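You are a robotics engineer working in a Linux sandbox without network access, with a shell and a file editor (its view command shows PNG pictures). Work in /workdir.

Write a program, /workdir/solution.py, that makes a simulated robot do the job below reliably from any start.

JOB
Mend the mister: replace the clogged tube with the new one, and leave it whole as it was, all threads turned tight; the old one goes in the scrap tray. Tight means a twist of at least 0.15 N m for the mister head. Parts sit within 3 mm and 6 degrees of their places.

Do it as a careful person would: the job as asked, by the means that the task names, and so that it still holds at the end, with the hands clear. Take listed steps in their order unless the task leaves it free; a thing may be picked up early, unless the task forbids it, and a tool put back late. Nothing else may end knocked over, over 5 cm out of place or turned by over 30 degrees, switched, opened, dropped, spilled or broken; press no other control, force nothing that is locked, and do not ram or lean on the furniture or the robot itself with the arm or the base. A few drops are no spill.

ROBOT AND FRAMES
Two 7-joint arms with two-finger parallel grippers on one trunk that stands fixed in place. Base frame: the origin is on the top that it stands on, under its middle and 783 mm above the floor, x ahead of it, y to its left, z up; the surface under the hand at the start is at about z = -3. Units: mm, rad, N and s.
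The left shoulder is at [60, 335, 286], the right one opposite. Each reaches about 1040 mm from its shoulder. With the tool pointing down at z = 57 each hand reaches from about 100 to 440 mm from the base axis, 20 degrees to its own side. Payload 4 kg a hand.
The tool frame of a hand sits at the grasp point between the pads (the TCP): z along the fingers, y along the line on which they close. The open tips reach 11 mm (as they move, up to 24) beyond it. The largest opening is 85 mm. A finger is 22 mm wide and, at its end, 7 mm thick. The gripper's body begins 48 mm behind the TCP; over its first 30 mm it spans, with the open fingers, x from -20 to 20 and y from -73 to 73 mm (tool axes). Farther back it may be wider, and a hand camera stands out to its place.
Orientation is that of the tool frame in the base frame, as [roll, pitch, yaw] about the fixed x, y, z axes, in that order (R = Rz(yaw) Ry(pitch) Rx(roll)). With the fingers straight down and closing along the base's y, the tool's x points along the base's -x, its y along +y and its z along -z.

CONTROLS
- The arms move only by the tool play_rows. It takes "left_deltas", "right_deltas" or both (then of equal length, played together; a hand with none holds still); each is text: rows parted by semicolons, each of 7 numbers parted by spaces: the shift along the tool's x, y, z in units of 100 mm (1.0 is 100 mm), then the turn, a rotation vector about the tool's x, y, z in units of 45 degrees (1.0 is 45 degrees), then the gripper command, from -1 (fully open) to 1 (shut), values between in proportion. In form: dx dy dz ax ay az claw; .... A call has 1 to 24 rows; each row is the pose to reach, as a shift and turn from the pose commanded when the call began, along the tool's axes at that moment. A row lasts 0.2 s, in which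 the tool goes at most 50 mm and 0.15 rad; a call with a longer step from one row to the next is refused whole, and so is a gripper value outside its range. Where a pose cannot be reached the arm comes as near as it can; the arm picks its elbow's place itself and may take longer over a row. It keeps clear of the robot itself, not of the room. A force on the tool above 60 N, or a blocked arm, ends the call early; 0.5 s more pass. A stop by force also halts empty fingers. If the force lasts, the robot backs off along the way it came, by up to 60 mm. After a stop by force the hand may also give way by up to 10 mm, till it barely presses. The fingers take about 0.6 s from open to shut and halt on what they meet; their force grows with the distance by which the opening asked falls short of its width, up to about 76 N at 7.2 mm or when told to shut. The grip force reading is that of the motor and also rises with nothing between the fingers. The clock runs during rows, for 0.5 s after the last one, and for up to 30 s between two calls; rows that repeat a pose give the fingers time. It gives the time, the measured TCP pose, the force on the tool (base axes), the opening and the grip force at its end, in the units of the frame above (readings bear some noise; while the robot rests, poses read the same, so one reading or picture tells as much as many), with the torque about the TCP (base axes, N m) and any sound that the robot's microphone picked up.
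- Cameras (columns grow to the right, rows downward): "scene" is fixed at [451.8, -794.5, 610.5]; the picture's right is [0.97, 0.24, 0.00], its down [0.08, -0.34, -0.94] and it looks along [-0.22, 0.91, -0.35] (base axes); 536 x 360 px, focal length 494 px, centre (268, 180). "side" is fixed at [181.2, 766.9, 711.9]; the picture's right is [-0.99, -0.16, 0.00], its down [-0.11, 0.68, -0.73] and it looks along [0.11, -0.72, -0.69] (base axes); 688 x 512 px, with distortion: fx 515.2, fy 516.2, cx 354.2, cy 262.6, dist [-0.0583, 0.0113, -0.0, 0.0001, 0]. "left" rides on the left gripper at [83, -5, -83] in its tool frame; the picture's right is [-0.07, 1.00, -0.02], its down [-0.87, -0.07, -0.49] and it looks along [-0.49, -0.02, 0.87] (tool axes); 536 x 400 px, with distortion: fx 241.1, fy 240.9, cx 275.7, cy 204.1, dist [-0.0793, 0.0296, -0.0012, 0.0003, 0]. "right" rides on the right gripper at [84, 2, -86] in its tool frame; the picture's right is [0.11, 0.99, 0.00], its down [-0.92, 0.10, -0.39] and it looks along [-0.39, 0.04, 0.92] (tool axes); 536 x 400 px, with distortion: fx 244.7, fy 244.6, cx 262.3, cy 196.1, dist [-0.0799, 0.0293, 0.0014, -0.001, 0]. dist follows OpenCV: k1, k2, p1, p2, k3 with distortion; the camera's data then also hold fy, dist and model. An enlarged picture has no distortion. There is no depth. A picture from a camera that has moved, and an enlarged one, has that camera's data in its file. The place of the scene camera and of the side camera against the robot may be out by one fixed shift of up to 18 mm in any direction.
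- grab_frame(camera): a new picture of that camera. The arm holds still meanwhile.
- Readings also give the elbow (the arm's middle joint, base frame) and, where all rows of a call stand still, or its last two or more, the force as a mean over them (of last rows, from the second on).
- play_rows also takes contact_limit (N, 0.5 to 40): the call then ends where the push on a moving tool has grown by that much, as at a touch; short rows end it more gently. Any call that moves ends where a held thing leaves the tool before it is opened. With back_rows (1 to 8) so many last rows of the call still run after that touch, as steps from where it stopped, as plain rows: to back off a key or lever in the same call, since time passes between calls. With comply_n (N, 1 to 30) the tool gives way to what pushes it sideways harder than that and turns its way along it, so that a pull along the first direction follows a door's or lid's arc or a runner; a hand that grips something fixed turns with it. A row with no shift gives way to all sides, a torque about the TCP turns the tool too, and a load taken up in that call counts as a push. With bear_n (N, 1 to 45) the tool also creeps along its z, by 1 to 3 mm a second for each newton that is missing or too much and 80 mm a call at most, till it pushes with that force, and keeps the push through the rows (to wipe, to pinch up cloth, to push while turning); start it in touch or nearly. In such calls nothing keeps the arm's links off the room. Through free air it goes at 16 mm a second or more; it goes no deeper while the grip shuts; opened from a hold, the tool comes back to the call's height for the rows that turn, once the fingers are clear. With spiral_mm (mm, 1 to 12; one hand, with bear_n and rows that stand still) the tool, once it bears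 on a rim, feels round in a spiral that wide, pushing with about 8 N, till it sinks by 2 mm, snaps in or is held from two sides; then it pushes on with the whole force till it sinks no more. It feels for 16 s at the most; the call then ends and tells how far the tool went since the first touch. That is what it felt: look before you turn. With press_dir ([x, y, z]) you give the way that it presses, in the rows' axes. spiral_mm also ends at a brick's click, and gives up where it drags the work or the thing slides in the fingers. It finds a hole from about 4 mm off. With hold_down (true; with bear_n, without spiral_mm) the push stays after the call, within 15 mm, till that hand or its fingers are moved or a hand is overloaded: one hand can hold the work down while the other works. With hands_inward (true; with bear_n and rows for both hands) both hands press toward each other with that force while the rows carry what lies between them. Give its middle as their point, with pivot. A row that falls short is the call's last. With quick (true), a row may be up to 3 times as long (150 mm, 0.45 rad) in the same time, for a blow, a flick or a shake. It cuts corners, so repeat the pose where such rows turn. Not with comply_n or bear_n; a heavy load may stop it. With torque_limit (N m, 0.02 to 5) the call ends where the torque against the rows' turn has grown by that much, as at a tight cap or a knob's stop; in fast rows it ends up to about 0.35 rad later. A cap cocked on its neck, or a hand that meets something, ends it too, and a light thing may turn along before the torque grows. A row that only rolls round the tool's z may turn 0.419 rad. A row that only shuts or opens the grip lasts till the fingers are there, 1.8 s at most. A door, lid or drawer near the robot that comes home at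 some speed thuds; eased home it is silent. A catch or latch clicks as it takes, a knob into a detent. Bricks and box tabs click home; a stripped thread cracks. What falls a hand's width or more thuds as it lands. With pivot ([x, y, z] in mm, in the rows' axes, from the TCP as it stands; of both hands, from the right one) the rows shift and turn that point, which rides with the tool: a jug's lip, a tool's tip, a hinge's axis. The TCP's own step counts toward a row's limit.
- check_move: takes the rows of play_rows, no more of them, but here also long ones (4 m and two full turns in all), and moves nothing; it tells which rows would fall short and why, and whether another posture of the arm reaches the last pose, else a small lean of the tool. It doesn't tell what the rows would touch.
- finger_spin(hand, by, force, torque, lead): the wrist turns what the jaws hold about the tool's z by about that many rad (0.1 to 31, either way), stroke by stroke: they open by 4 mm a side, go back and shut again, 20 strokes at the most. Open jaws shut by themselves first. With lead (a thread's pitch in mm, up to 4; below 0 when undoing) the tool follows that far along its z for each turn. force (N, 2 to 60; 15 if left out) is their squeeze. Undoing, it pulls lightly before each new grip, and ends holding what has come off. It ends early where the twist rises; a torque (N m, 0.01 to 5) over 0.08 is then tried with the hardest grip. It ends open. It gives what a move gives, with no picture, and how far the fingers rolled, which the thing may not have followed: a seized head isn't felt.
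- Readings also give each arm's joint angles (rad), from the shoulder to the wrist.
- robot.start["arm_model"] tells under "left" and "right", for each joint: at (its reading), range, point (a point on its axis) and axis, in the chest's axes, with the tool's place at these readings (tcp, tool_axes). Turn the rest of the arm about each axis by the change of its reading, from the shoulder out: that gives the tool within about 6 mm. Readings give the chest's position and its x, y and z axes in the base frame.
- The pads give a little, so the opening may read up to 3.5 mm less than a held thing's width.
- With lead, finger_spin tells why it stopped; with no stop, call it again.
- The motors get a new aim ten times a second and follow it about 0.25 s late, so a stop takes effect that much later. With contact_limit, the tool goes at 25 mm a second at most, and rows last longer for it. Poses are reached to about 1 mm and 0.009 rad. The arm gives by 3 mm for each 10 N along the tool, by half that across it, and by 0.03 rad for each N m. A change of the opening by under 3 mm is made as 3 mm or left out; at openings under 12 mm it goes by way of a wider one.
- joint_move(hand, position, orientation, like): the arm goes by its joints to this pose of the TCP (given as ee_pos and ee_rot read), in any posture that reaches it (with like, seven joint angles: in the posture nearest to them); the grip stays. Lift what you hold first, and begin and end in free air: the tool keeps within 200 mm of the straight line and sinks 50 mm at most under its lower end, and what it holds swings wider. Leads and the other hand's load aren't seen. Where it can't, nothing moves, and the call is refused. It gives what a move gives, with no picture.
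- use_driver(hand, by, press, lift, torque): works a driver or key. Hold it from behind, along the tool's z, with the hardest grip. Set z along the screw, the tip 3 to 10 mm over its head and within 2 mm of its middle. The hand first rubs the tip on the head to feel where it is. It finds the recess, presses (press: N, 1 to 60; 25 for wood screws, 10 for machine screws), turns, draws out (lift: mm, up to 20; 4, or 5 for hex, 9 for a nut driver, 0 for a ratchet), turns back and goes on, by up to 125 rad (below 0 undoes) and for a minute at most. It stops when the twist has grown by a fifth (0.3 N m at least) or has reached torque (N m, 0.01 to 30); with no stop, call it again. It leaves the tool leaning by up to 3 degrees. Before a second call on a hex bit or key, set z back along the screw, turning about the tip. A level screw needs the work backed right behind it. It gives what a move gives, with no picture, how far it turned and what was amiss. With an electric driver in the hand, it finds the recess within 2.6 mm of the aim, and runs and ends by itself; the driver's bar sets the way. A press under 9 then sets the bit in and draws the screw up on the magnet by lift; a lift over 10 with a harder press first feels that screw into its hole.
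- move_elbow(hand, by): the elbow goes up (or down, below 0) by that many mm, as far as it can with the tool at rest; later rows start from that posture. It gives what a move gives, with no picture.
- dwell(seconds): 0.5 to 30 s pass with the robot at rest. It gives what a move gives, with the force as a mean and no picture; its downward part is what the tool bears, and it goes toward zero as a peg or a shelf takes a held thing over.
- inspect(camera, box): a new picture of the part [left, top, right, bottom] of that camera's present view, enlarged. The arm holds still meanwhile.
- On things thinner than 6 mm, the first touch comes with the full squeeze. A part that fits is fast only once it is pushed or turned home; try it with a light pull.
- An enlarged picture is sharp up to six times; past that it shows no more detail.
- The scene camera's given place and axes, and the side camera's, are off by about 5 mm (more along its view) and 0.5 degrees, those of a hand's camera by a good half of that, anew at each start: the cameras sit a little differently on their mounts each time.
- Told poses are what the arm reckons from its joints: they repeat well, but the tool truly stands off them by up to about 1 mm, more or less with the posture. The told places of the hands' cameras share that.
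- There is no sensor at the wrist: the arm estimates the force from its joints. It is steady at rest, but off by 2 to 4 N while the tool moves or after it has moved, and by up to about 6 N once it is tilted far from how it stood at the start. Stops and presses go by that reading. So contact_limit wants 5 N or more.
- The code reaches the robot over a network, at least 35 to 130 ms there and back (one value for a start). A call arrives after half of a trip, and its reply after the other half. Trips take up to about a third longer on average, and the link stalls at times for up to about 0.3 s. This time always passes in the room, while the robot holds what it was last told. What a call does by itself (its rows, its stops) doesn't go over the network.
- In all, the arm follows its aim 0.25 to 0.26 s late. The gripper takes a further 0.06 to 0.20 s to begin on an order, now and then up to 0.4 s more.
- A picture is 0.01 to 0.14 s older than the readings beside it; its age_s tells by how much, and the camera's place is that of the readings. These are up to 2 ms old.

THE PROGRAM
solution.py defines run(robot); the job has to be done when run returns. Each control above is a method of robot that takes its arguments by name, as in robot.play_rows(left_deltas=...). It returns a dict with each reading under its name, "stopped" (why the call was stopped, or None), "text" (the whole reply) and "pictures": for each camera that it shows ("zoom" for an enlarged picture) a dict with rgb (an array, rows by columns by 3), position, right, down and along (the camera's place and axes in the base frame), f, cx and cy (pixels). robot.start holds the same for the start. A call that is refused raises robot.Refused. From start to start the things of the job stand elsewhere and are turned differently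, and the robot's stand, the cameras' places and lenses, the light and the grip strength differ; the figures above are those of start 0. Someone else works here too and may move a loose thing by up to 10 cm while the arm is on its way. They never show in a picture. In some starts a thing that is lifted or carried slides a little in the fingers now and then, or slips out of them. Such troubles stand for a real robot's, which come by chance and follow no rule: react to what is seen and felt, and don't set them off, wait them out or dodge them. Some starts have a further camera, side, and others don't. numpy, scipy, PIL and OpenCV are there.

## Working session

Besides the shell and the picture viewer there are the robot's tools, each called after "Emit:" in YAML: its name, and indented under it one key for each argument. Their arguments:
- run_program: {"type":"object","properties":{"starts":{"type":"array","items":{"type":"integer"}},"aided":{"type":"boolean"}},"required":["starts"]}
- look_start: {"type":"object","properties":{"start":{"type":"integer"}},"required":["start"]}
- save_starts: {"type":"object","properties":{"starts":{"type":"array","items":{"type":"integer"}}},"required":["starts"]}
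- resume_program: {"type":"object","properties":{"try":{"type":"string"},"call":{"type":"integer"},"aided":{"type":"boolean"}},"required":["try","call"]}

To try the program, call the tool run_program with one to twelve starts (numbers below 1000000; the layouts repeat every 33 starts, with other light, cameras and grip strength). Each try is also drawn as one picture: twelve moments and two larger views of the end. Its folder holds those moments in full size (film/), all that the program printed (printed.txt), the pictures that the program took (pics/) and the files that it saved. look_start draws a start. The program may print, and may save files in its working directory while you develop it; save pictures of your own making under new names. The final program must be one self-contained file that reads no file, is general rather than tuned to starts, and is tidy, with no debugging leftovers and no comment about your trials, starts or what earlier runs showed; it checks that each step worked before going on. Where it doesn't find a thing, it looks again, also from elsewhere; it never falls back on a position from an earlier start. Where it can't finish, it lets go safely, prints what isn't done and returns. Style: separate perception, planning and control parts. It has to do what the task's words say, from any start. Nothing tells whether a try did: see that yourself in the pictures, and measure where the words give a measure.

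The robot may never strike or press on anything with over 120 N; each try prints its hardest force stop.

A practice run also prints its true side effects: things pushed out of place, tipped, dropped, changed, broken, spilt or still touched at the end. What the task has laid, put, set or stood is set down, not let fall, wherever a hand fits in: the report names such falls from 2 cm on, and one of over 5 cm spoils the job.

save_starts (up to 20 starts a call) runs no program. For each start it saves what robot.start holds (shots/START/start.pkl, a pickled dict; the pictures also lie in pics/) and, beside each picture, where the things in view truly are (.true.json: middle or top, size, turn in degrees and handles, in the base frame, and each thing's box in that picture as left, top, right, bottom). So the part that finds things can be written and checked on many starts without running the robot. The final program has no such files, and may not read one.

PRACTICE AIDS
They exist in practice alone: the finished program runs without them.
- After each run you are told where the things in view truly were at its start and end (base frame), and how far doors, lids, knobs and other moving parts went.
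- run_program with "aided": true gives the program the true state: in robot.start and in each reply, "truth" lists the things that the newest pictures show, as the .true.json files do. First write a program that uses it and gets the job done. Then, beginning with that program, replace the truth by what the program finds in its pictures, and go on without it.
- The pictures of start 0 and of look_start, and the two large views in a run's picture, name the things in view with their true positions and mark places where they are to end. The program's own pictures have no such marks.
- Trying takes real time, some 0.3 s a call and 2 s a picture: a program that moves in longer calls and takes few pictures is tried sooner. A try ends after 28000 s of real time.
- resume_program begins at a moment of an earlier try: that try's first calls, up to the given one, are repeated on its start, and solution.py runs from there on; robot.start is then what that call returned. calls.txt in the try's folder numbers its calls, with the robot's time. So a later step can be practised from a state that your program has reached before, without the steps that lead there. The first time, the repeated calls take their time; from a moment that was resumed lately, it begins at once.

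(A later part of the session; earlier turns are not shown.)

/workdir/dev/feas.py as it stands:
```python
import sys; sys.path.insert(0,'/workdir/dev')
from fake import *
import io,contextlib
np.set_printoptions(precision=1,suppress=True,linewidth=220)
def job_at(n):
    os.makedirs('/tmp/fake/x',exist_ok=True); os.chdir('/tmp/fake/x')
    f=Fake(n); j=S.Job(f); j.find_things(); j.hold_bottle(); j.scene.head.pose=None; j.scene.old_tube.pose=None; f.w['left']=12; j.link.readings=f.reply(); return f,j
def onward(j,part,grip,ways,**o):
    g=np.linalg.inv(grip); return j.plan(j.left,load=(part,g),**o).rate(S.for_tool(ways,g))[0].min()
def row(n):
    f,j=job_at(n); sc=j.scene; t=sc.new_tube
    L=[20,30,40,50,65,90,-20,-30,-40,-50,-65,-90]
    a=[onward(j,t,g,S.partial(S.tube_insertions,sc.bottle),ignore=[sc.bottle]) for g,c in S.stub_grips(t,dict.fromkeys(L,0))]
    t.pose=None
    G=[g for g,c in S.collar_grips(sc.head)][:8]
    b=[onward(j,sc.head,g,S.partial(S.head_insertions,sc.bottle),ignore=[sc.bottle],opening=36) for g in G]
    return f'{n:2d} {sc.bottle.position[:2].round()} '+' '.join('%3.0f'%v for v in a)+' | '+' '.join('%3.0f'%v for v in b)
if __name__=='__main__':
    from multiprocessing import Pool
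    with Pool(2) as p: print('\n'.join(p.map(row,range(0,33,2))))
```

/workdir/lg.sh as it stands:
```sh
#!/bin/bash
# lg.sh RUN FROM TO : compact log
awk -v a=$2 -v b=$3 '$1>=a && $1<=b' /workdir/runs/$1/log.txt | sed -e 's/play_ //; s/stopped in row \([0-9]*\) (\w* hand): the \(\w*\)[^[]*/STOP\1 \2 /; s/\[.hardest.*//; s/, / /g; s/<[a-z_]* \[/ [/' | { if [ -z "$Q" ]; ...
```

Emit:
run_program:
  starts: [3006,3007,3008,3009,3010,3011,3012,3013,3014,3015,3016,3025]

```text
start 3006: the program ran to its end; ended at 446 s after 210 calls; force stops 0; side effects: none; picture: runs/024_start3006/film.png
truly, at the start (base frame, mm): mister bottle middle [340.0, 193.0, 55.0], turned -178.0 degrees; new tube middle [283.0, 321.0, 67.0], turned -46.0 degrees; mister head middle [327.0, 189.0, 136.0], turned 16.0 degrees; scrap top [188.0, 323.0, -3.0], turned -84.0 degrees; iron rest middle [324.0, -101.0, 6.0], turned -81.0 degrees; tube holder middle [283.0, 321.0, 35.0], turned -126.0 degrees; scrap tray middle [188.0, 323.0, 7.0], turned -84.0 degrees; white napkin middle [540.0, 249.0, -7.0], its own corners [[323.0, 394.0, -6.0], [396.0, 55.0, -7.0], [734.0, 113.0, -6.0], [663.0, 453.0, -6.0]], 100% lying open; cream shawl middle [643.0, -240.0, 78.0], its own corners [[499.0, -105.0, 76.0], [543.0, -411.0, 76.0], [548.0, -408.0, 82.0], [504.0, -106.0, 82.0]], 28% lying open; lint roller middle [366.0, 748.0, 135.0], turned -15.0 degrees; maroon wrap middle [623.0, -261.0, 58.0], its own corners [[484.0, -107.0, 54.0], [538.0, -463.0, 55.0], [542.0, -456.0, 59.0], [489.0, -108.0, 59.0]], 29% lying open; green scarf middle [617.0, -259.0, 45.0], its own corners [[478.0, -107.0, 42.0], [530.0, -449.0, 43.0], [535.0, -446.0, 45.0], [484.0, -108.0,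 44.0]], 28% lying open
truly, at the end (base frame, mm): mister bottle middle [339.0, 193.0, 55.0], turned -180.0 degrees; new tube middle [340.0, 193.0, 71.0], turned -65.0 degrees; mister head middle [343.0, 207.0, 135.0], turned -103.0 degrees; clogged tube middle [186.0, 338.0, 7.0], turned -172.0 degrees; scrap top [188.0, 323.0, -3.0], turned -84.0 degrees; tube holder middle [283.0, 321.0, 35.0], turned -126.0 degrees; iron rest middle [324.0, -101.0, 6.0], turned -81.0 degrees; scrap tray middle [188.0, 323.0, 7.0], turned -84.0 degrees; white napkin middle [540.0, 249.0, -6.0], its own corners [[323.0, 394.0, -6.0], [396.0, 55.0, -7.0], [734.0, 113.0, -6.0], [663.0, 453.0, -6.0]], 100% lying open
Done: the new tube is in, the head is tight and the clogged tube lies in the scrap tray.

start 3007: the program ran to its end; ended at 518 s after 267 calls; force stops 0; side effects: none; picture: runs/024_start3007/film.png
truly, at the start (base frame, mm): mister bottle middle [279.0, 337.0, 59.0], turned -161.0 degrees; new tube middle [334.0, 535.0, 71.0], turned 45.0 degrees; mister head middle [293.0, 342.0, 142.0], turned -161.0 degrees; scrap top [239.0, 546.0, -3.0], turned -103.0 degrees; tube holder middle [334.0, 535.0, 37.0], turned -55.0 degrees; cream shawl middle [569.0, -57.0, 78.0], its own corners [[453.0, 101.0, 76.0], [440.0, -207.0, 76.0], [445.0, -205.0, 82.0], [457.0, 99.0, 82.0]], 28% lying open; iron rest middle [282.0, 137.0, 5.0], turned -92.0 degrees; maroon wrap middle [546.0, -75.0, 58.0], its own corners [[438.0, 102.0, 54.0], [426.0, -258.0, 55.0], [431.0, -252.0, 59.0], [443.0, 100.0, 59.0]], 29% lying open; green scarf middle [541.0, -72.0, 45.0], its own corners [[432.0, 103.0, 42.0], [420.0, -242.0, 43.0], [426.0, -240.0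, 45.0], [438.0, 101.0, 44.0]], 28% lying open; striped towel middle [560.0, -74.0, 31.0], its own corners [[438.0, 108.0, 27.0], [426.0, -246.0, 28.0], [431.0, -246.0, 33.0], [443.0, 106.0, 33.0]], 27% lying open; navy towel middle [572.0, -64.0, 7.0], its own corners [[453.0, 114.0, 3.0], [442.0, -230.0, 3.0], [448.0, -231.0, 10.0], [458.0, 112.0, 10.0]], 28% lying open; scrap tray middle [239.0, 546.0, 8.0], turned -103.0 degrees; white napkin middle [558.0, 442.0, -7.0], its own corners [[372.0, 624.0, -6.0], [380.0, 278.0, -7.0], [724.0, 273.0, -6.0], [716.0, 620.0, -6.0]], 100% lying open; lint roller middle [469.0, 920.0, 135.0], turned -112.0 degrees
truly, at the end (base frame, mm): mister bottle middle [278.0, 337.0, 59.0], turned -163.0 degrees; new tube middle [278.0, 336.0, 75.0], turned 105.0 degrees; mister head middle [274.0, 323.0, 142.0], turned 73.0 degrees; clogged tube middle [229.0, 558.0, 7.0], turned -27.0 degrees; scrap top [239.0, 546.0, -3.0], turned -103.0 degrees; iron rest middle [282.0, 137.0, 5.0], turned -92.0 degrees; tube holder middle [334.0, 535.0, 37.0], turned -55.0 degrees; scrap tray middle [239.0, 546.0, 8.0], turned -103.0 degrees; white napkin middle [558.0, 442.0, -6.0], its own corners [[372.0, 624.0, -6.0], [381.0, 278.0, -7.0], [724.0, 273.0, -6.0], [716.0, 620.0, -6.0]], 100% lying open; green scarf middle [541.0, -72.0, 45.0], its own corners [[432.0, 103.0, 42.0], [420.0, -242.0, 43.0], [426.0, -240.0, 45.0], [438.0, 101.0, 44.0]], 28% lying open; maroon wrap middle [546.0, -75.0, 58.0], its own corners [[438.0, 102.0, 54.0], [426.0, -258.0, 55.0], [431.0, -252.0, 59.0], [443.0, 100.0, 59.0]], 29% lying open; cream shawl middle [569.0, -57.0, 78.0], its own corners [[453.0, 101.0, 76.0], [440.0, -207.0, 76.0], [445.0,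 -205.0, 82.0], [457.0, 99.0, 82.0]], 28% lying open
Done: the new tube is in, the head is tight and the clogged tube lies in the scrap tray.

start 3008: the program ran to its end; ended at 461 s after 224 calls; force stops 0; side effects: none; picture: runs/024_start3008/film.png
truly, at the start (base frame, mm): mister bottle middle [236.0, 219.0, 53.0], turned -177.0 degrees; new tube middle [232.0, 483.0, 64.0], turned 33.0 degrees; mister head middle [238.0, 232.0, 130.0], turned -100.0 degrees; scrap top [154.0, 427.0, -4.0], turned -90.0 degrees; lid middle [502.0, 781.0, 376.0], turned -43.0 degrees; laundry detergent middle [502.0, 781.0, 251.0], turned -43.0 degrees; iron rest middle [273.0, 4.0, 4.0], turned -82.0 degrees; tube holder middle [232.0, 483.0, 33.0], turned -78.0 degrees; lint roller middle [329.0, 821.0, 135.0], turned -61.0 degrees; cream shawl middle [589.0, -140.0, 77.0], its own corners [[447.0, -3.0, 75.0], [486.0, -310.0, 75.0], [491.0, -307.0, 81.0], [452.0, -4.0, 81.0]], 28% lying open; white napkin middle [494.0, 350.0, -8.0], its own corners [[280.0, 499.0, -7.0], [347.0, 159.0, -8.0], [686.0, 211.0, -7.0], [621.0, 552.0, -7.0]], 100% lying open; maroon wrap middle [569.0, -161.0, 57.0], its own corners [[433.0, -5.0, 53.0], [481.0, -362.0, 54.0], [485.0, -355.0, 58.0], [438.0, -6.0, 58.0]], 29% lying open; green scarf middle [563.0, -159.0, 44.0], its own corners [[427.0, -5.0, 41.0], [472.0, -347.0, 42.0], [477.0, -344.0, 44.0], [433.0, -6.0, 43.0]], 28% lying open; striped towel middle [582.0, -158.0, 30.0], its own corners [[431.0, 1.0, 26.0], [479.0, -350.0, 27.0], [484.0, -350.0, 32.0], [437.0, 0.0, 32.0]], 27% lying open; peg basket middle [403.0, 874.0, 576.0], turned -82.0 degrees; navy towel middle [593.0, -146.0, 6.0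], its own corners [[445.0, 10.0, 2.0], [492.0, -332.0, 2.0], [498.0, -331.0, 9.0], [451.0, 9.0, 9.0]], 28% lying open
truly, at the end (base frame, mm): mister bottle middle [236.0, 218.0, 53.0], turned 176.0 degrees; new tube middle [236.0, 218.0, 67.0], turned 58.0 degrees; mister head middle [229.0, 229.0, 130.0], turned -57.0 degrees; clogged tube middle [151.0, 443.0, 5.0], turned 179.0 degrees; scrap top [154.0, 427.0, -4.0], turned -90.0 degrees; iron rest middle [273.0, 4.0, 4.0], turned -82.0 degrees; scrap tray middle [154.0, 427.0, 6.0], turned -90.0 degrees; tube holder middle [232.0, 483.0, 33.0], turned -78.0 degrees; white napkin middle [494.0, 350.0, -8.0], its own corners [[280.0, 499.0, -7.0], [347.0, 159.0, -8.0], [686.0, 211.0, -7.0], [621.0, 552.0, -7.0]], 100% lying open; green scarf middle [563.0, -159.0, 44.0], its own corners [[427.0, -5.0, 41.0], [472.0, -347.0, 42.0], [477.0, -344.0, 44.0], [433.0, -6.0, 43.0]], 28% lying open; maroon wrap middle [569.0, -161.0, 57.0], its own corners [[433.0, -5.0, 53.0], [481.0, -362.0, 54.0], [485.0, -355.0, 58.0], [438.0, -6.0, 58.0]], 29% lying open; cream shawl middle [589.0, -140.0, 77.0], its own corners [[447.0, -3.0, 75.0], [486.0, -310.0, 75.0], [491.0, -307.0, 81.0], [452.0, -4.0, 81.0]], 28% lying open
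Done: the new tube is in, the head is tight and the clogged tube lies in the scrap tray.

start 3009: the program ran to its end; ended at 514 s after 238 calls; force stops 0; side effects: none; picture: runs/024_start3009/film.png
truly, at the start (base frame, mm): mister bottle middle [260.0, 351.0, 68.0], turned -100.0 degrees; new tube middle [242.0, 537.0, 80.0], turned 131.0 degrees; mister head middle [262.0, 366.0, 154.0], turned -100.0 degrees; scrap top [138.0, 531.0, 3.0], turned -67.0 degrees; iron rest middle [290.0, 74.0, 12.0], turned -95.0 degrees; tube holder middle [242.0, 537.0, 45.0], turned -83.0 degrees; cream shawl middle [612.0, -22.0, 85.0], its own corners [[466.0, 110.0, 82.0], [515.0, -195.0, 83.0], [519.0, -192.0, 89.0], [471.0, 110.0, 88.0]], 28% lying open; maroon wrap middle [593.0, -44.0, 65.0], its own corners [[452.0, 109.0, 60.0], [511.0, -247.0, 61.0], [515.0, -240.0, 66.0], [457.0, 107.0, 66.0]], 29% lying open; green scarf middle [587.0, -42.0, 52.0], its own corners [[446.0, 108.0, 49.0], [502.0, -233.0, 50.0], [507.0, -230.0, 52.0], [452.0, 107.0, 51.0]], 28% lying open; striped towel middle [606.0, -40.0, 38.0], its own corners [[450.0, 114.0, 34.0], [508.0, -235.0, 35.0], [513.0, -235.0, 40.0], [456.0, 113.0, 39.0]], 27% lying open; white napkin middle [502.0, 465.0, 0.0], its own corners [[284.0, 608.0, 0.0], [361.0, 269.0, 0.0], [698.0, 332.0, 1.0], [622.0, 671.0, 0.0]], 100% lying open; navy towel middle [616.0, -28.0, 13.0], its own corners [[464.0, 123.0, 10.0], [521.0, -216.0, 10.0], [527.0, -216.0, 16.0], [470.0, 122.0, 17.0]], 28% lying open; scrap tray middle [138.0, 531.0, 15.0], turned -67.0 degrees; laundry detergent middle [452.0, 910.0, 259.0], turned -94.0 degrees
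truly, at the end (base frame, mm): mister bottle middle [260.0, 350.0, 68.0], turned -102.0 degrees; new tube middle [260.0, 350.0, 84.0], turned 110.0 degrees; mister head middle [250.0, 339.0, 154.0], turned 47.0 degrees; clogged tube middle [143.0, 532.0, 14.0], turned -168.0 degrees; scrap top [138.0, 531.0, 3.0], turned -67.0 degrees; iron rest middle [290.0, 74.0, 12.0], turned -95.0 degrees; tube holder middle [242.0, 537.0, 45.0], turned -83.0 degrees; scrap tray middle [138.0, 531.0, 15.0], turned -67.0 degrees; white napkin middle [502.0, 465.0, 0.0], its own corners [[284.0, 608.0, 0.0], [361.0, 269.0, 0.0], [698.0, 332.0, 1.0], [622.0, 671.0, 0.0]], 100% lying open
Done: the new tube is in, the head is tight and the clogged tube lies in the scrap tray.

start 3010: the program ran to its end; ended at 473 s after 225 calls; force stops 0; side effects: none; picture: runs/024_start3010/film.png
truly, at the start (base frame, mm): mister bottle middle [273.0, 78.0, 65.0], turned 156.0 degrees; new tube middle [351.0, 187.0, 77.0], turned -128.0 degrees; mister head middle [270.0, 92.0, 152.0], turned -77.0 degrees; scrap top [248.0, 268.0, 2.0], turned -85.0 degrees; scrap tray middle [248.0, 268.0, 13.0], turned -85.0 degrees; tube holder middle [351.0, 187.0, 43.0], turned -70.0 degrees; lint roller middle [503.0, 553.0, 140.0], turned -128.0 degrees; iron rest middle [282.0, -207.0, 12.0], turned -90.0 degrees
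truly, at the end (base frame, mm): mister bottle middle [275.0, 77.0, 65.0], turned 156.0 degrees; new tube middle [275.0, 78.0, 82.0], turned -151.0 degrees; mister head middle [288.0, 83.0, 151.0], turned -157.0 degrees; clogged tube middle [242.0, 273.0, 13.0], turned -147.0 degrees; scrap top [248.0, 268.0, 2.0], turned -85.0 degrees; tube holder middle [351.0, 187.0, 43.0], turned -70.0 degrees; iron rest middle [282.0, -207.0, 12.0], turned -90.0 degrees; scrap tray middle [248.0, 268.0, 13.0], turned -85.0 degrees; white napkin middle [567.0, 84.0, -1.0], its own corners [[406.0, 289.0, -1.0], [370.0, -57.0, -2.0], [710.0, -105.0, -1.0], [747.0, 240.0, -1.0]], 100% lying open
Done: the new tube is in, the head is tight and the clogged tube lies in the scrap tray.

start 3011: the program ran to its end; ended at 113 s after 69 calls; force stops 0; side effects: none; picture: runs/024_start3011/film.png
truly, at the start (base frame, mm): mister bottle middle [213.0, 90.0, 55.0], turned -149.0 degrees; new tube middle [316.0, 243.0, 66.0], turned -37.0 degrees; mister head middle [224.0, 97.0, 131.0], turned -149.0 degrees; scrap top [188.0, 308.0, -1.0], turned -86.0 degrees; tube holder middle [316.0, 243.0, 35.0], turned -63.0 degrees; lint roller middle [451.0, 633.0, 137.0], turned -131.0 degrees; scrap tray middle [188.0, 308.0, 10.0], turned -86.0 degrees; laundry detergent middle [626.0, 551.0, 254.0], turned -136.0 degrees; white napkin middle [529.0, 169.0, -5.0], its own corners [[345.0, 354.0, -4.0], [350.0, 7.0, -5.0], [693.0, -2.0, -4.0], [689.0, 345.0, -4.0]], 100% lying open
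truly, at the end (base frame, mm): mister bottle middle [208.0, 93.0, 55.0], turned -149.0 degrees; new tube middle [316.0, 243.0, 66.0], turned -37.0 degrees; mister head middle [220.0, 100.0, 132.0], turned -149.0 degrees; scrap top [188.0, 308.0, -1.0], turned -86.0 degrees; tube holder middle [316.0, 243.0, 35.0], turned -63.0 degrees; iron rest middle [267.0, -154.0, 8.0], turned -89.0 degrees; scrap tray middle [188.0, 308.0, 10.0], turned -86.0 degrees; lint roller middle [451.0, 633.0, 137.0], turned -131.0 degrees; white napkin middle [529.0, 169.0, -5.0], its own corners [[345.0, 354.0, -4.0], [350.0, 7.0, -5.0], [693.0, -2.0, -4.0], [689.0, 345.0, -4.0]], 100% lying open; cream shawl middle [536.0, -330.0, 80.0], its own corners [[421.0, -170.0, 77.0], [405.0, -479.0, 78.0], [410.0, -477.0, 84.0], [425.0, -172.0, 83.0]], 28% lying open; maroon wrap middle [512.0, -347.0, 60.0], its own corners [[406.0, -169.0, 56.0], [390.0, -529.0, 56.0], [395.0, -523.0, 61.0], [411.0, -172.0, 61.0]], 29% lying open; green scarf middle [507.0, -344.0, 47.0], its own corners [[400.0, -168.0, 44.0], [384.0, -513.0, 45.0], [390.0, -511.0, 47.0], [405.0, -170.0, 46.0]], 28% lying open
Trying to hold the bottle: the fingers missed the bottle.
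Trying to hold the bottle: the fingers missed the bottle.
Trying to hold the bottle: the fingers missed the bottle.
Trying to hold the bottle: the fingers missed the bottle.
Trying to hold the bottle: the fingers missed the bottle.
Trying to hold the bottle: the fingers missed the bottle.
Not done: hold the bottle; take the head off; put the clogged tube in the scrap tray; put the new tube in; screw the head on tight; let go of the bottle.

start 3012: the program ran to its end; ended at 426 s after 211 calls; force stops 0; side effects: none; picture: runs/024_start3012/film.png
truly, at the start (base frame, mm): mister bottle middle [328.0, 149.0, 53.0], turned 141.0 degrees; new tube middle [341.0, 266.0, 65.0], turned 114.0 degrees; mister head middle [315.0, 153.0, 135.0], turned -15.0 degrees; scrap top [239.0, 274.0, -6.0], turned -103.0 degrees; tube holder middle [341.0, 266.0, 33.0], turned -137.0 degrees; scrap tray middle [239.0, 274.0, 5.0], turned -103.0 degrees; lint roller middle [552.0, 613.0, 134.0], turned -91.0 degrees; iron rest middle [279.0, -194.0, 3.0], turned -101.0 degrees; white napkin middle [567.0, 113.0, -9.0], its own corners [[394.0, 308.0, -9.0], [379.0, -39.0, -9.0], [721.0, -68.0, -8.0], [737.0, 279.0, -8.0]], 100% lying open; laundry detergent middle [669.0, 527.0, 250.0], turned -94.0 degrees
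truly, at the end (base frame, mm): mister bottle middle [327.0, 150.0, 53.0], turned 137.0 degrees; new tube middle [327.0, 149.0, 69.0], turned 82.0 degrees; mister head middle [333.0, 162.0, 133.0], turned -117.0 degrees; clogged tube middle [226.0, 287.0, 4.0], turned -84.0 degrees; scrap top [239.0, 274.0, -6.0], turned -103.0 degrees; tube holder middle [341.0, 266.0, 33.0], turned -137.0 degrees; scrap tray middle [239.0, 274.0, 5.0], turned -103.0 degrees; white napkin middle [567.0, 113.0, -9.0], its own corners [[394.0, 308.0, -9.0], [379.0, -39.0, -9.0], [721.0, -68.0, -8.0], [737.0, 279.0, -8.0]], 100% lying open; iron rest middle [279.0, -194.0, 3.0], turned -101.0 degrees
Done: the new tube is in, the head is tight and the clogged tube lies in the scrap tray.

start 3013: the program ran to its end; ended at 503 s after 269 calls; force stops 0; side effects: none; picture: runs/024_start3013/film.png
truly, at the start (base frame, mm): mister bottle middle [258.0, 158.0, 57.0], turned 140.0 degrees; new tube middle [283.0, 333.0, 67.0], turned 167.0 degrees; mister head middle [245.0, 161.0, 133.0], turned -13.0 degrees; scrap top [183.0, 311.0, 2.0], turned -90.0 degrees; tube holder middle [283.0, 333.0, 37.0], turned -117.0 degrees; lint roller middle [347.0, 662.0, 140.0], turned -94.0 degrees; scrap tray middle [183.0, 311.0, 12.0], turned -90.0 degrees; iron rest middle [291.0, -103.0, 10.0], turned -83.0 degrees; white napkin middle [520.0, 238.0, -2.0], its own corners [[309.0, 392.0, -1.0], [369.0, 50.0, -2.0], [709.0, 96.0, -1.0], [650.0, 438.0, -1.0]], 100% lying open; cream shawl middle [605.0, -254.0, 83.0], its own corners [[466.0, -114.0, 81.0], [499.0, -421.0, 81.0], [504.0, -418.0, 87.0], [471.0, -115.0, 87.0]], 28% lying open
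truly, at the end (base frame, mm): mister bottle middle [258.0, 153.0, 57.0], turned 145.0 degrees; new tube middle [257.0, 153.0, 71.0], turned -126.0 degrees; mister head middle [245.0, 149.0, 132.0], turned 15.0 degrees; clogged tube middle [178.0, 320.0, 11.0], turned -173.0 degrees; scrap top [183.0, 311.0, 2.0], turned -90.0 degrees; iron rest middle [291.0, -103.0, 10.0], turned -83.0 degrees; tube holder middle [283.0, 332.0, 37.0], turned -117.0 degrees; scrap tray middle [183.0, 311.0, 12.0], turned -90.0 degrees; white napkin middle [520.0, 238.0, -2.0], its own corners [[309.0, 392.0, -1.0], [369.0, 50.0, -2.0], [709.0, 96.0, -1.0], [650.0, 438.0, -1.0]], 100% lying open; lint roller middle [347.0, 662.0, 140.0], turned -94.0 degrees; cream shawl middle [605.0, -254.0, 83.0], its own corners [[466.0, -114.0, 81.0], [499.0, -421.0, 81.0], [504.0, -418.0, 87.0], [471.0, -115.0, 87.0]], 28% lying open; maroon wrap middle [584.0, -274.0, 63.0], its own corners [[451.0, -115.0, 59.0], [492.0, -473.0, 60.0], [496.0, -466.0, 64.0], [456.0, -117.0, 64.0]], 29% lying open; green scarf middle [579.0, -272.0, 50.0], its own corners [[445.0, -115.0, 47.0], [484.0, -459.0, 48.0], [489.0, -456.0, 50.0], [451.0, -116.0, 49.0]], 28% lying open
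Trying to screw the head on tight: there is no room to grip the mister head.
Trying to screw the head on tight: there is no room to grip the mister head.
Trying to screw the head on tight: there is no room to grip the mister head.
Trying to screw the head on tight: there is no room to grip the mister head.
Trying to screw the head on tight: there is no room to grip the mister head.
Trying to screw the head on tight: there is no room to grip the mister head.
Not done: screw the head on tight; let go of the bottle.

start 3014: the program ran to its end; ended at 488 s after 237 calls; force stops 0; side effects: none; picture: runs/024_start3014/film.png
truly, at the start (base frame, mm): mister bottle middle [282.0, 56.0, 58.0], turned 180.0 degrees; new tube middle [217.0, 157.0, 69.0], turned -95.0 degrees; mister head middle [296.0, 56.0, 136.0], turned 180.0 degrees; scrap top [200.0, 293.0, 0.0], turned -79.0 degrees; laundry detergent middle [538.0, 599.0, 255.0], turned -111.0 degrees; lint roller middle [324.0, 649.0, 139.0], turned -70.0 degrees; iron rest middle [307.0, -150.0, 9.0], turned -91.0 degrees; tube holder middle [218.0, 157.0, 37.0], turned -95.0 degrees; peg basket middle [479.0, 729.0, 574.0], turned -87.0 degrees; white napkin middle [523.0, 199.0, -4.0], its own corners [[323.0, 367.0, -3.0], [359.0, 22.0, -4.0], [701.0, 44.0, -3.0], [667.0, 389.0, -3.0]], 100% lying open; cream shawl middle [573.0, -298.0, 81.0], its own corners [[444.0, -148.0, 79.0], [456.0, -457.0, 79.0], [461.0, -455.0, 85.0], [449.0, -150.0, 85.0]], 28% lying open; scrap tray middle [200.0, 293.0, 12.0], turned -79.0 degrees; maroon wrap middle [551.0, -317.0, 61.0], its own corners [[430.0, -149.0, 57.0], [445.0, -509.0, 58.0], [450.0, -502.0, 62.0], [435.0, -151.0,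 62.0]], 29% lying open; green scarf middle [546.0, -314.0, 48.0], its own corners [[424.0, -149.0, 45.0], [438.0, -494.0, 46.0], [444.0, -491.0, 48.0], [429.0, -150.0, 47.0]], 28% lying open
truly, at the end (base frame, mm): mister bottle middle [282.0, 56.0, 58.0], turned 170.0 degrees; new tube middle [282.0, 56.0, 73.0], turned -79.0 degrees; mister head middle [275.0, 43.0, 136.0], turned 63.0 degrees; clogged tube middle [188.0, 305.0, 10.0], turned 8.0 degrees; scrap top [200.0, 293.0, 0.0], turned -79.0 degrees; iron rest middle [307.0, -150.0, 9.0], turned -91.0 degrees; tube holder middle [218.0, 158.0, 37.0], turned -95.0 degrees; white napkin middle [523.0, 199.0, -3.0], its own corners [[323.0, 367.0, -3.0], [359.0, 22.0, -4.0], [701.0, 44.0, -3.0], [667.0, 389.0, -3.0]], 100% lying open; scrap tray middle [200.0, 293.0, 12.0], turned -79.0 degrees; green scarf middle [546.0, -314.0, 48.0], its own corners [[424.0, -149.0, 45.0], [438.0, -494.0, 46.0], [444.0, -491.0, 48.0], [429.0, -150.0, 47.0]], 28% lying open; maroon wrap middle [551.0, -317.0, 61.0], its own corners [[430.0, -149.0, 57.0], [445.0, -509.0, 58.0], [450.0, -502.0, 62.0], [435.0, -151.0, 62.0]], 29% lying open; cream shawl middle [573.0, -298.0, 81.0], its own corners [[444.0, -148.0, 79.0], [456.0, -457.0, 79.0], [461.0, -455.0, 85.0], [449.0, -150.0, 85.0]], 28% lying open; striped towel middle [565.0, -315.0, 34.0], its own corners [[429.0, -143.0, 30.0], [444.0, -497.0, 31.0], [449.0, -497.0, 37.0], [434.0, -145.0, 36.0]], 27% lying open; navy towel middle [576.0, -304.0, 10.0], its own corners [[444.0, -135.0, 6.0], [460.0, -480.0, 6.0], [465.0, -480.0, 13.0], [449.0, -137.0, 13.0]], 28% lying open
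Done: the new tube is in, the head is tight and the clogged tube lies in the scrap tray.

start 3015: the program ran to its end; ended at 489 s after 237 calls; force stops 0; side effects: none; picture: runs/024_start3015/film.png
truly, at the start (base frame, mm): mister bottle middle [340.0, 203.0, 63.0], turned 152.0 degrees; new tube middle [346.0, 411.0, 75.0], turned 52.0 degrees; mister head middle [352.0, 196.0, 146.0], turned 152.0 degrees; scrap top [248.0, 372.0, 2.0], turned -89.0 degrees; tube holder middle [346.0, 411.0, 42.0], turned -82.0 degrees; scrap tray middle [248.0, 372.0, 14.0], turned -89.0 degrees; iron rest middle [304.0, -53.0, 12.0], turned -93.0 degrees; lint roller middle [528.0, 801.0, 140.0], turned -125.0 degrees; laundry detergent middle [702.0, 646.0, 258.0], turned -97.0 degrees
truly, at the end (base frame, mm): mister bottle middle [340.0, 201.0, 63.0], turned 152.0 degrees; new tube middle [339.0, 200.0, 79.0], turned -2.0 degrees; mister head middle [353.0, 208.0, 146.0], turned -154.0 degrees; clogged tube middle [237.0, 380.0, 13.0], turned -176.0 degrees; scrap top [248.0, 372.0, 2.0], turned -89.0 degrees; iron rest middle [304.0, -53.0, 12.0], turned -93.0 degrees; scrap tray middle [248.0, 372.0, 14.0], turned -89.0 degrees; tube holder middle [346.0, 411.0, 42.0], turned -82.0 degrees; white napkin middle [588.0, 244.0, -1.0], its own corners [[407.0, 431.0, -1.0], [406.0, 84.0, -1.0], [749.0, 70.0, 0.0], [751.0, 417.0, -1.0]], 100% lying open
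Done: the new tube is in, the head is tight and the clogged tube lies in the scrap tray.

start 3016: the program ran to its end; ended at 410 s after 211 calls; force stops 0; side effects: none; picture: runs/024_start3016/film.png
truly, at the start (base frame, mm): mister bottle middle [284.0, 157.0, 64.0], turned -171.0 degrees; new tube middle [347.0, 312.0, 76.0], turned 162.0 degrees; mister head middle [298.0, 160.0, 147.0], turned -171.0 degrees; scrap top [259.0, 322.0, 3.0], turned -105.0 degrees; lint roller middle [528.0, 688.0, 144.0], turned -79.0 degrees; iron rest middle [263.0, -122.0, 11.0], turned -99.0 degrees; tube holder middle [347.0, 312.0, 43.0], turned -138.0 degrees; laundry detergent middle [674.0, 584.0, 258.0], turned -105.0 degrees; white napkin middle [575.0, 145.0, 0.0], its own corners [[414.0, 350.0, 0.0], [379.0, 5.0, -1.0], [718.0, -44.0, 0.0], [755.0, 301.0, 0.0]], 100% lying open
truly, at the end (base frame, mm): mister bottle middle [281.0, 158.0, 64.0], turned -167.0 degrees; new tube middle [281.0, 158.0, 80.0], turned 128.0 degrees; mister head middle [267.0, 156.0, 147.0], turned 5.0 degrees; clogged tube middle [249.0, 330.0, 13.0], turned -20.0 degrees; scrap top [259.0, 322.0, 3.0], turned -105.0 degrees; iron rest middle [263.0, -122.0, 11.0], turned -99.0 degrees; tube holder middle [347.0, 313.0, 43.0], turned -138.0 degrees; scrap tray middle [259.0, 322.0, 13.0], turned -105.0 degrees; white napkin middle [575.0, 145.0, 0.0], its own corners [[414.0, 350.0, 0.0], [379.0, 5.0, -1.0], [718.0, -44.0, 0.0], [755.0, 301.0, 0.0]], 100% lying open
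Done: the new tube is in, the head is tight and the clogged tube lies in the scrap tray.

start 3025: the program ran to its end; ended at 429 s after 210 calls; force stops 0; side effects: none; picture: runs/024_start3025/film.png
truly, at the start (base frame, mm): mister bottle middle [204.0, 414.0, 57.0], turned -179.0 degrees; new tube middle [223.0, 558.0, 68.0], turned 26.0 degrees; mister head middle [199.0, 401.0, 135.0], turned 71.0 degrees; scrap top [113.0, 582.0, 1.0], turned -83.0 degrees; cream shawl middle [558.0, 5.0, 82.0], its own corners [[420.0, 145.0, 79.0], [452.0, -162.0, 80.0], [457.0, -159.0, 86.0], [425.0, 144.0, 85.0]], 28% lying open; maroon wrap middle [538.0, -15.0, 62.0], its own corners [[405.0, 144.0, 57.0], [446.0, -214.0, 58.0], [450.0, -207.0, 63.0], [410.0, 142.0, 63.0]], 29% lying open; tube holder middle [223.0, 558.0, 37.0], turned -44.0 degrees; green scarf middle [532.0, -13.0, 49.0], its own corners [[399.0, 144.0, 46.0], [438.0, -199.0, 47.0], [443.0, -196.0, 49.0], [405.0, 143.0, 48.0]], 28% lying open; white napkin middle [474.0, 498.0, -3.0], its own corners [[264.0, 651.0, -3.0], [323.0, 309.0, -3.0], [663.0, 354.0, -2.0], [605.0, 697.0, -3.0]], 100% lying open; striped towel middle [552.0, -12.0, 35.0], its own corners [[404.0, 150.0, 31.0], [444.0, -202.0, 32.0], [449.0, -202.0, 37.0], [410.0, 148.0, 36.0]], 27% lying open; navy towel middle [562.0, -1.0, 10.0], its own corners [[418.0, 158.0, 7.0], [458.0, -184.0, 7.0], [463.0, -184.0, 13.0], [424.0, 157.0, 14.0]], 28% lying open; iron rest middle [245.0, 156.0, 9.0], turned -84.0 degrees; scrap tray middle [113.0, 582.0, 12.0], turned -83.0 degrees
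truly, at the end (base frame, mm): mister bottle middle [204.0, 415.0, 57.0], turned 180.0 degrees; new tube middle [204.0, 415.0, 71.0], turned -93.0 degrees; mister head middle [214.0, 424.0, 133.0], turned -138.0 degrees; clogged tube middle [127.0, 572.0, 10.0], turned 5.0 degrees; scrap top [113.0, 582.0, 1.0], turned -83.0 degrees; iron rest middle [245.0, 156.0, 9.0], turned -84.0 degrees; tube holder middle [223.0, 558.0, 37.0], turned -44.0 degrees; scrap tray middle [113.0, 582.0, 12.0], turned -83.0 degrees; white napkin middle [474.0, 498.0, -3.0], its own corners [[264.0, 651.0, -3.0], [323.0, 309.0, -3.0], [663.0, 354.0, -2.0], [605.0, 697.0, -3.0]], 100% lying open
Done: the new tube is in, the head is tight and the clogged tube lies in the scrap tray.
```

```bash
cd /workdir; W=170 ./lg.sh 024_start3011 8 30; head -9 runs/024_start3011/see.txt | cut -c1-200; echo; W=150 ./lg.sh 024_start3013 190 235; tail -12 runs/024_start3013/see.txt | head -5 | cut -c1-200
```

```text
9 t 32.8 travel<go<reach [9] R [230.3 21.8 74.4] F [1.0 0.6 -2.7] Mz 0.18 0.06 w 85.2 q7 0.5  
10 t 33.6 move<settle<go [1] R [230.5 21.8 74.7] F [1.0 0.7 -2.6] Mz 0.19 0.07 w 85.2 q7 0.5  
13 t 36.0 move<settle<reach [1] R [229.3 21.0 74.9] F [1.9 -1.4 -4.4] Mz 0.07 0.06 w 85.2 q7 0.5  
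14 t 39.5 feel<grip<hold_bottle [14 8.0] R [213.3 84.5 67.2] F [1.4 -3.9 -6.1] Mz -0.06 0.06 w 85.2 q7 0.5  
15 t 41.1 set_opening<grip<hold_bottle [3] R [213.6 84.1 67.5] F [0.8 -3.8 -6.1] Mz -0.12 0.06 w 48.8 q7 0.5  
16 t 42.7 set_opening<grip<hold_bottle [3] R [213.6 84.1 67.5] F [0.8 -3.5 -6.4] Mz -0.12 0.07 w 85.2 q7 0.5  
17 t 43.9 move<grip<hold_bottle [3] R [229.0 20.3 75.7] F [-0.1 -1.5 -5.5] Mz 0.04 0.06 w 85.2 q7 0.5  
18 t 44.8 travel<go<reach [1] R [230.1 21.2 75.3] F [1.2 -1.3 -6.2] Mz -0.1 0.06 w 85.2 q7 0.5  
19 t 45.6 move<settle<go [1] R [230.3 21.2 75.3] F [1.3 -1.2 -6.3] Mz -0.09 0.06 w 85.2 q7 0.5  
22 t 48.0 move<settle<reach [1] R [229.0 21.6 75.4] F [2.1 -1.0 -4.9] Mz 0.25 0.06 w 85.2 q7 0.5  
23 t 51.5 feel<grip<hold_bottle [14 8.0] R [213.1 84.7 67.4] F [1.6 -1.1 -5.2] Mz 0.11 0.06 w 85.2 q7 0.5  
24 t 53.3 set_opening<grip<hold_bottle [3] R [213.1 84.4 67.6] F [1.9 -0.9 -4.5] Mz 0.13 0.06 w 48.8 q7 0.5  
25 t 54.9 set_opening<grip<hold_bottle [3] R [213.1 84.3 67.5] F [1.9 -0.7 -4.8] Mz 0.15 0.06 w 85.2 q7 0.5  
26 t 56.1 move<grip<hold_bottle [3] R [228.7 21.4 75.4] F [-0.2 0.8 -4.1] Mz -0.21 0.06 w 85.2 q7 0.5  
27 t 57.0 travel<go<reach [1] R [229.6 22.0 75.3] F [-0.2 -1.0 -3.5] Mz -0.13 0.06 w 85.2 q7 0.5  
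28 t 57.8 move<settle<go [1] R [229.7 22.0 75.4] F [-0.1 -1.1 -3.5] Mz -0.12 0.06 w 85.2 q7 0.5  
L1 c8 locat mister True 2s | mister*3 0.49/286 new
L1 c8 locat mister head True 3s | bottle*1 0.40/214 | head*1 0.19/259 | head*29 0.53/265 new
L1 c8 locat tube holder True 1s | holder*3 0.67/152 new
L1 c8 locat new tube True 0s | new*1 0.64/113 | new*1 -1.50/0 new
L1 c8 locat scrap tray True 3s | tray*3 0.63/153 new
L2 c12 locat bottle True 1s | holder*1 0.68/187 | tray*1 0.61/131 | head*1 0.55/429 | bottle*1 0.70/214 d0.7 s0.947
L3 c21 locat bottle True 1s | holder*1 0.68/187 | tray*1 0.62/131 | head*1 0.54/428 | bottle*1 0.68/214 d0.8 s0.947
L4 c30 locat bottle True 1s | holder*1 0.68/188 | tray*1 0.62/131 | head*1 0.55/428 | bottle*1 0.69/214 d0.8 s0.947
L5 c39 locat bottle True 2s | holder*1 0.67/188 | tray*1 0.62/131 | head*1 0.54/426 | bottle*1 0.68/213 d1.1 s0.947

190 t 334.4 feel<grip<grip_head [13 8.0] L [256.8 152.9 171.6] F [-2.3 0.3 0.9] Mz 0.17 -0.41 w 48.3 q7 -1.0  
191 t 335.9 set_opening<grip<grip_head [3] L [256.7 152.9 171.5] F [-2.2 0.4 1.1] Mz 0.2 -0.41 w 22.0 q7 -1.0  
192 t 341.3 roll<tighten<screw_head_on [24 0.35] L [257.6 153.3 170.3] F [-2.0 -2.7 0.2] Mz -0.08 -0.44 w 22.0 q7 2.0  
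193 t 342.8 set_opening<release<let_go [3] L [257.6 153.3 170.2] F [-1.9 -2.4 0.3] Mz -0.08 -0.42 w 48.3 q7 2.0  
194 t 343.9 move<let_go<grip_head [3] L [256.1 152.6 234.6] F [-3.4 -1.2 0.8] Mz -0.14 -0.41 w 48.3 q7 2.2  
195 t 353.8 joint move_joints<swing<travel [] L [257.5 153.3 235.1] F [-2.5 -1.6 1.0] Mz 0.05 -0.42 w 48.3 q7 -0.9  
196 t 354.5 move<settle<go [1] L [257.5 153.4 235.0] F [-2.5 -1.8 0.9] Mz 0.05 -0.42 w 48.3 q7 -0.9  
197 t 355.3 move<return_to<seek [1] R [257.5 151.6 70.9] F [-1.5 0.5 5.3] Mz -0.4 0.07 w 48.6 q7 0.3  
200 t 356.6 move<settle<reach [1] L [257.3 154.2 234.8] F [-2.4 -1.3 0.8] Mz 0.05 -0.39 w 48.3 q7 -1.0  
201 t 359.7 feel<grip<grip_head [13 8.0] L [257.3 153.7 169.7] F [-1.5 -0.8 -0.1] Mz 0.17 -0.4 w 48.3 q7 -1.2  
202 t 361.2 set_opening<grip<grip_head [3] L [257.2 153.7 169.7] F [-1.4 -1.0 0.2] Mz 0.21 -0.39 w 22.4 q7 -1.2  
203 t 366.6 roll<tighten<screw_head_on [24 0.35] L [257.7 153.6 168.7] F [0.1 -0.6 0.0] Mz 0.19 -0.28 w 22.0 q7 1.3  
204 t 368.1 set_opening<release<let_go [3] L [257.6 153.4 168.6] F [-1.4 -0.2 0.0] Mz -0.02 -0.33 w 48.3 q7 1.3  
205 t 369.3 move<let_go<grip_head [3] L [256.9 154.0 233.2] F [-2.6 0.5 0.9] Mz 0.0 -0.34 w 48.3 q7 1.4  
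206 t 373.4 joint move_joints<swing<travel [] L [252.1 248.9 224.9] F [-0.1 -2.2 0.5] Mz 0.01 -0.32 w 48.3 q7 0.3  
207 t 377.8 joint move_joints<swing<travel [] L [257.0 154.1 233.7] F [-1.6 -0.3 -0.7] Mz 0.17 -0.34 w 48.3 q7 -1.0  
208 t 378.6 move<settle<go [1] L [257.0 154.0 233.7] F [-1.7 -0.4 -0.6] Mz 0.17 -0.33 w 48.3 q7 -1.0  
209 t 379.3 move<return_to<seek [1] R [258.0 150.7 70.7] F [0.3 -0.8 9.0] Mz -0.37 0.16 w 48.6 q7 0.3  
212 t 380.5 move<settle<reach [1] L [257.8 152.1 233.8] F [-1.4 0.6 0.0] Mz 0.03 -0.37 w 48.3 q7 -0.9  
213 t 383.7 feel<grip<grip_head [13 8.0] L [257.7 152.6 167.8] F [-1.3 0.1 2.1] Mz 0.15 -0.4 w 48.3 q7 -1.0  
214 t 385.2 set_opening<grip<grip_head [3] L [257.7 152.5 168.1] F [-1.3 -0.3 2.3] Mz 0.14 -0.35 w 22.0 q7 -1.0  
215 t 390.6 roll<tighten<screw_head_on [24 0.35] L [257.5 152.5 167.6] F [-1.2 -0.1 1.2] Mz 0.16 -0.38 w 22.0 q7 -0.0  
216 t 395.9 roll<tighten<screw_head_on [24 0.35] L [257.4 152.6 167.2] F [-2.3 -1.1 0.6] Mz 0.14 -0.38 w 22.0 q7 1.0  
217 t 401.3 roll<tighten<screw_head_on [24 0.35] L [257.4 152.5 166.8] F [-0.4 -1.8 -0.1] Mz 0.2 -0.34 w 22.0 q7 2.0  
218 t 402.6 set_opening<release<let_go [3] L [257.4 152.5 166.8] F [-0.6 -2.0 0.0] Mz 0.17 -0.37 w 48.3 q7 2.0  
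219 t 403.7 move<let_go<grip_head [3] L [257.3 152.0 231.7] F [-1.3 -1.1 -0.4] Mz 0.03 -0.34 w 48.3 q7 2.2  
220 t 413.6 joint move_joints<swing<travel [] L [257.4 152.9 231.8] F [1.0 -0.5 0.8] Mz 0.05 -0.25 w 48.3 q7 -1.0  
221 t 414.3 move<settle<go [1] L [257.4 152.9 231.7] F [1.1 -0.4 0.7] Mz 0.04 -0.33 w 48.3 q7 -1.0  
222 t 415.0 move<return_to<seek [1] R [257.8 150.5 70.9] F [0.5 -1.3 11.8] Mz -0.22 0.05 w 48.6 q7 0.3  
225 t 416.3 move<settle<reach [1] L [257.3 152.9 231.8] F [0.7 -0.2 1.4] Mz 0.17 -0.25 w 48.3 q7 -1.0  
226 t 419.4 feel<grip<grip_head [13 8.0] L [257.4 152.3 166.8] F [-3.8 -0.6 0.4] Mz 0.11 -0.24 w 48.3 q7 -1.1  
227 t 421.0 set_opening<grip<grip_head [3] L [257.4 152.4 166.8] F [-4.0 0.0 1.6] Mz 0.17 -0.32 w 22.4 q7 -1.1  
228 t 426.3 roll<tighten<screw_head_on [24 0.35] L [257.3 152.4 166.4] F [-4.1 -0.1 0.4] Mz 0.13 -0.27 w 22.0 q7 -0.2  
229 t 432.1 roll<tighten<screw_head_on [24 0.35] L [257.2 152.4 165.9] F [-1.0 -0.6 1.0] Mz -0.01 -0.28 w 22.0 q7 0.6  
230 t 439.4 roll<tighten<screw_head_on [24 0.35] L [257.2 152.5 165.5] F [-0.6 -0.8 0.0] Mz 0.06 -0.29 w 22.0 q7 1.4  
231 t 440.8 set_opening<release<let_go [3] L [257.2 152.5 165.5] F [-0.8 -0.8 -0.2] Mz 0.04 -0.22 w 48.3 q7 1.4  
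232 t 441.9 move<let_go<grip_head [3] L [257.0 152.8 230.4] F [-2.0 0.5 0.7] Mz -0.02 -0.27 w 48.3 q7 1.5  
233 t 442.7 move<return_to<seek [1] R [257.5 150.6 70.8] F [-0.5 -2.6 14.8] Mz -0.26 -0.03 w 48.6 q7 0.3  
L23 c174 locat bottle True 0s | holder*1 0.74/194 | tray*1 0.57/165 | bottle*1 0.50/182 d0.3 s0.925
L24 c177 check mister head None 1s | head*1 0.50/295 | head*5 0.51/295 d1.4
L25 c188 locat mister head True 0s | bottle*1 0.50/136 | holder*1 0.73/135 | tray*1 0.60/156 | head*1 0.65/493 d1.0
L26 c199 locat mister head True 0s | bottle*1 0.50/131 | holder*1 0.67/146 | tray*1 0.61/155 | head*1 0.61/497 d1.0
L27 c211 locat mister head True 0s | bottle*1 0.49/135 | holder*1 0.70/133 | tray*1 0.60/156 | head*1 0.66/496 d1.8
```

```bash
cd /workdir; Q=1 W=190 ./lg.sh 024_start3013 201 208; Q=1 W=190 ./lg.sh 024_start3013 226 242; tail -7 runs/024_start3013/see.txt | head -3 | cut -c1-200; cat dev/why2.py
```

```text
201 t 359.7 feel<grip<grip_head [13 8.0] L [257.3 153.7 169.7] F [-1.5 -0.8 -0.1] Mz 0.17 -0.4 w 48.3 q [0.1 0.2 -0.7 2.2 0.2 0.8 -1.2]  
202 t 361.2 set_opening<grip<grip_head [3] L [257.2 153.7 169.7] F [-1.4 -1.0 0.2] Mz 0.21 -0.39 w 22.4 q [0.1 0.2 -0.7 2.2 0.2 0.8 -1.2]  
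203 t 366.6 roll<tighten<screw_head_on [24 0.35] L [257.7 153.6 168.7] F [0.1 -0.6 0.0] Mz 0.19 -0.28 w 22.0 q [-0.4 0.6 -1.5 2.2 0.7 1.0 1.3]  
204 t 368.1 set_opening<release<let_go [3] L [257.6 153.4 168.6] F [-1.4 -0.2 0.0] Mz -0.02 -0.33 w 48.3 q [-0.4 0.6 -1.5 2.2 0.7 1.0 1.3]  
205 t 369.3 move<let_go<grip_head [3] L [256.9 154.0 233.2] F [-2.6 0.5 0.9] Mz 0.0 -0.34 w 48.3 q [-0.5 0.5 -1.7 2.1 0.6 1.2 1.4]  
206 t 373.4 joint move_joints<swing<travel [] L [252.1 248.9 224.9] F [-0.1 -2.2 0.5] Mz 0.01 -0.32 w 48.3 q [0.1 0.3 -0.8 2.0 0.3 1.4 0.3]  
207 t 377.8 joint move_joints<swing<travel [] L [257.0 154.1 233.7] F [-1.6 -0.3 -0.7] Mz 0.17 -0.34 w 48.3 q [0.4 -0.0 -0.3 2.1 -0.0 1.0 -1.0]  
208 t 378.6 move<settle<go [1] L [257.0 154.0 233.7] F [-1.7 -0.4 -0.6] Mz 0.17 -0.33 w 48.3 q [0.4 -0.0 -0.3 2.1 -0.0 1.0 -1.0]  
226 t 419.4 feel<grip<grip_head [13 8.0] L [257.4 152.3 166.8] F [-3.8 -0.6 0.4] Mz 0.11 -0.24 w 48.3 q [0.1 0.2 -0.7 2.2 0.2 0.8 -1.1]  
227 t 421.0 set_opening<grip<grip_head [3] L [257.4 152.4 166.8] F [-4.0 0.0 1.6] Mz 0.17 -0.32 w 22.4 q [0.1 0.2 -0.7 2.2 0.2 0.8 -1.1]  
228 t 426.3 roll<tighten<screw_head_on [24 0.35] L [257.3 152.4 166.4] F [-4.1 -0.1 0.4] Mz 0.13 -0.27 w 22.0 q [-0.1 0.2 -0.9 2.2 0.2 0.8 -0.2]  
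229 t 432.1 roll<tighten<screw_head_on [24 0.35] L [257.2 152.4 165.9] F [-1.0 -0.6 1.0] Mz -0.01 -0.28 w 22.0 q [-0.3 0.3 -1.2 2.2 0.4 0.8 0.6]  
230 t 439.4 roll<tighten<screw_head_on [24 0.35] L [257.2 152.5 165.5] F [-0.6 -0.8 0.0] Mz 0.06 -0.29 w 22.0 q [-0.4 0.5 -1.5 2.2 0.7 1.0 1.4]  
231 t 440.8 set_opening<release<let_go [3] L [257.2 152.5 165.5] F [-0.8 -0.8 -0.2] Mz 0.04 -0.22 w 48.3 q [-0.4 0.5 -1.5 2.2 0.7 1.0 1.4]  
232 t 441.9 move<let_go<grip_head [3] L [257.0 152.8 230.4] F [-2.0 0.5 0.7] Mz -0.02 -0.27 w 48.3 q [-0.5 0.5 -1.7 2.1 0.5 1.2 1.5]  
233 t 442.7 move<return_to<seek [1] R [257.5 150.6 70.8] F [-0.5 -2.6 14.8] Mz -0.26 -0.03 w 48.6 q [0.5 1.2 -0.2 2.2 1.1 -1.3 0.3]  
236 t 444.0 move<return_to<seek [1] R [257.6 150.5 70.8] F [-2.1 -1.7 18.7] Mz -0.39 -0.02 w 48.6 q [0.5 1.2 -0.2 2.2 1.1 -1.3 0.3]  
239 t 445.4 move<return_to<seek [1] R [257.1 150.7 70.6] F [1.6 -5.4 19.6] Mz -0.05 -0.03 w 48.6 q [0.5 1.2 -0.2 2.2 1.1 -1.3 0.3]  
242 t 446.7 move<return_to<seek [1] R [257.1 150.8 70.5] F [0.6 -5.8 22.2] Mz -0.24 -0.04 w 48.6 q [0.5 1.2 -0.2 2.2 1.1 -1.3 0.3]  
L28 c224 locat mister head True 0s | bottle*1 0.50/132 | holder*1 0.69/144 | tray*1 0.62/154 | head*1 0.62/502 d0.9
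L29 c235 locat mister head True 1s | bottle*1 0.49/130 | holder*1 0.71/120 | tray*1 0.61/165 | head*1 0.67/488 d0.6
L30 c238 locat mister head True 1s | bottle*1 0.48/132 | holder*1 0.71/120 | tray*1 0.60/166 | head*1 0.67/490 d0.5
from feas import *
import rd
K=['floor','rightC','leftC','far','other','mast']
def restore(run,n):
    d=rd.look(run,n); f=Fake(int(run.split('start')[1])%33); os.chdir('/tmp/fake/x'); j=S.Job(f); sc=j.scene
    for h in('left','right'): f.q[h]=np.array(d['readings'][h+'_joint angles']); f.w[h]=d['readings'][h+'_grip_width']; f.aim[h]=f.tool(h)
    j.link.readings=f.reply()
    sc.scale,sc.tray.scale,sc.table=d['scale'],d['tray'],d['table']
    for t in (sc.bottle,sc.holder,sc.tray,*sc.parts): t.pose=d['belief'].get(t.name)
    j.eyes.map_table(); j.room.enclose(); return j,d
def why(j,part,grips,ways,**o):
    sc=j.scene; ig=[part,*sc.stands_under(part)]
    P=j.plan(j.left,opening=S.grip_sizes(part)[0],ignore=ig); names=K+[t.name[-6:] for t in sc.known() if t not in ig]
    print('== at',part.position.round(),'axis',part.pose[:3,2].round(2),'x',part.pose[:3,0].round(2),'leftC',j.room.left_corner.round()); out=[]
    for g,c in grips:
        ch=list(S.picks(part,[(g,c)]))
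        if not ch: continue
        R=np.array([S.with_stages(r) for r,_ in ch]); G=P.hand_gaps(R.reshape(-1,4,4)).reshape(len(R),-1,len(names)).min(1); k=G.min(1).argmax(); r=P.rate(ch)[0].min()
        out.append('%d:%s%.0f'%(np.degrees(np.arccos(-g[2,2])),names[G[k].argmin()],G[k].min())+('/%.0f+%.0f'%(r,onward(j,part,g,ways,**o)) if np.isfinite(r) else ''))
    print('  ',' '.join(out))
if __name__=='__main__':
    for run,n in eval(sys.argv[1]):
        j,d=restore(run,n); h=j.scene.head; print(d['truth'].get('mister head',{}).get('tilt'),end=' ')
        why(j,h,S.head_grips(h),S.partial(S.open_places,j.scene,h))
```

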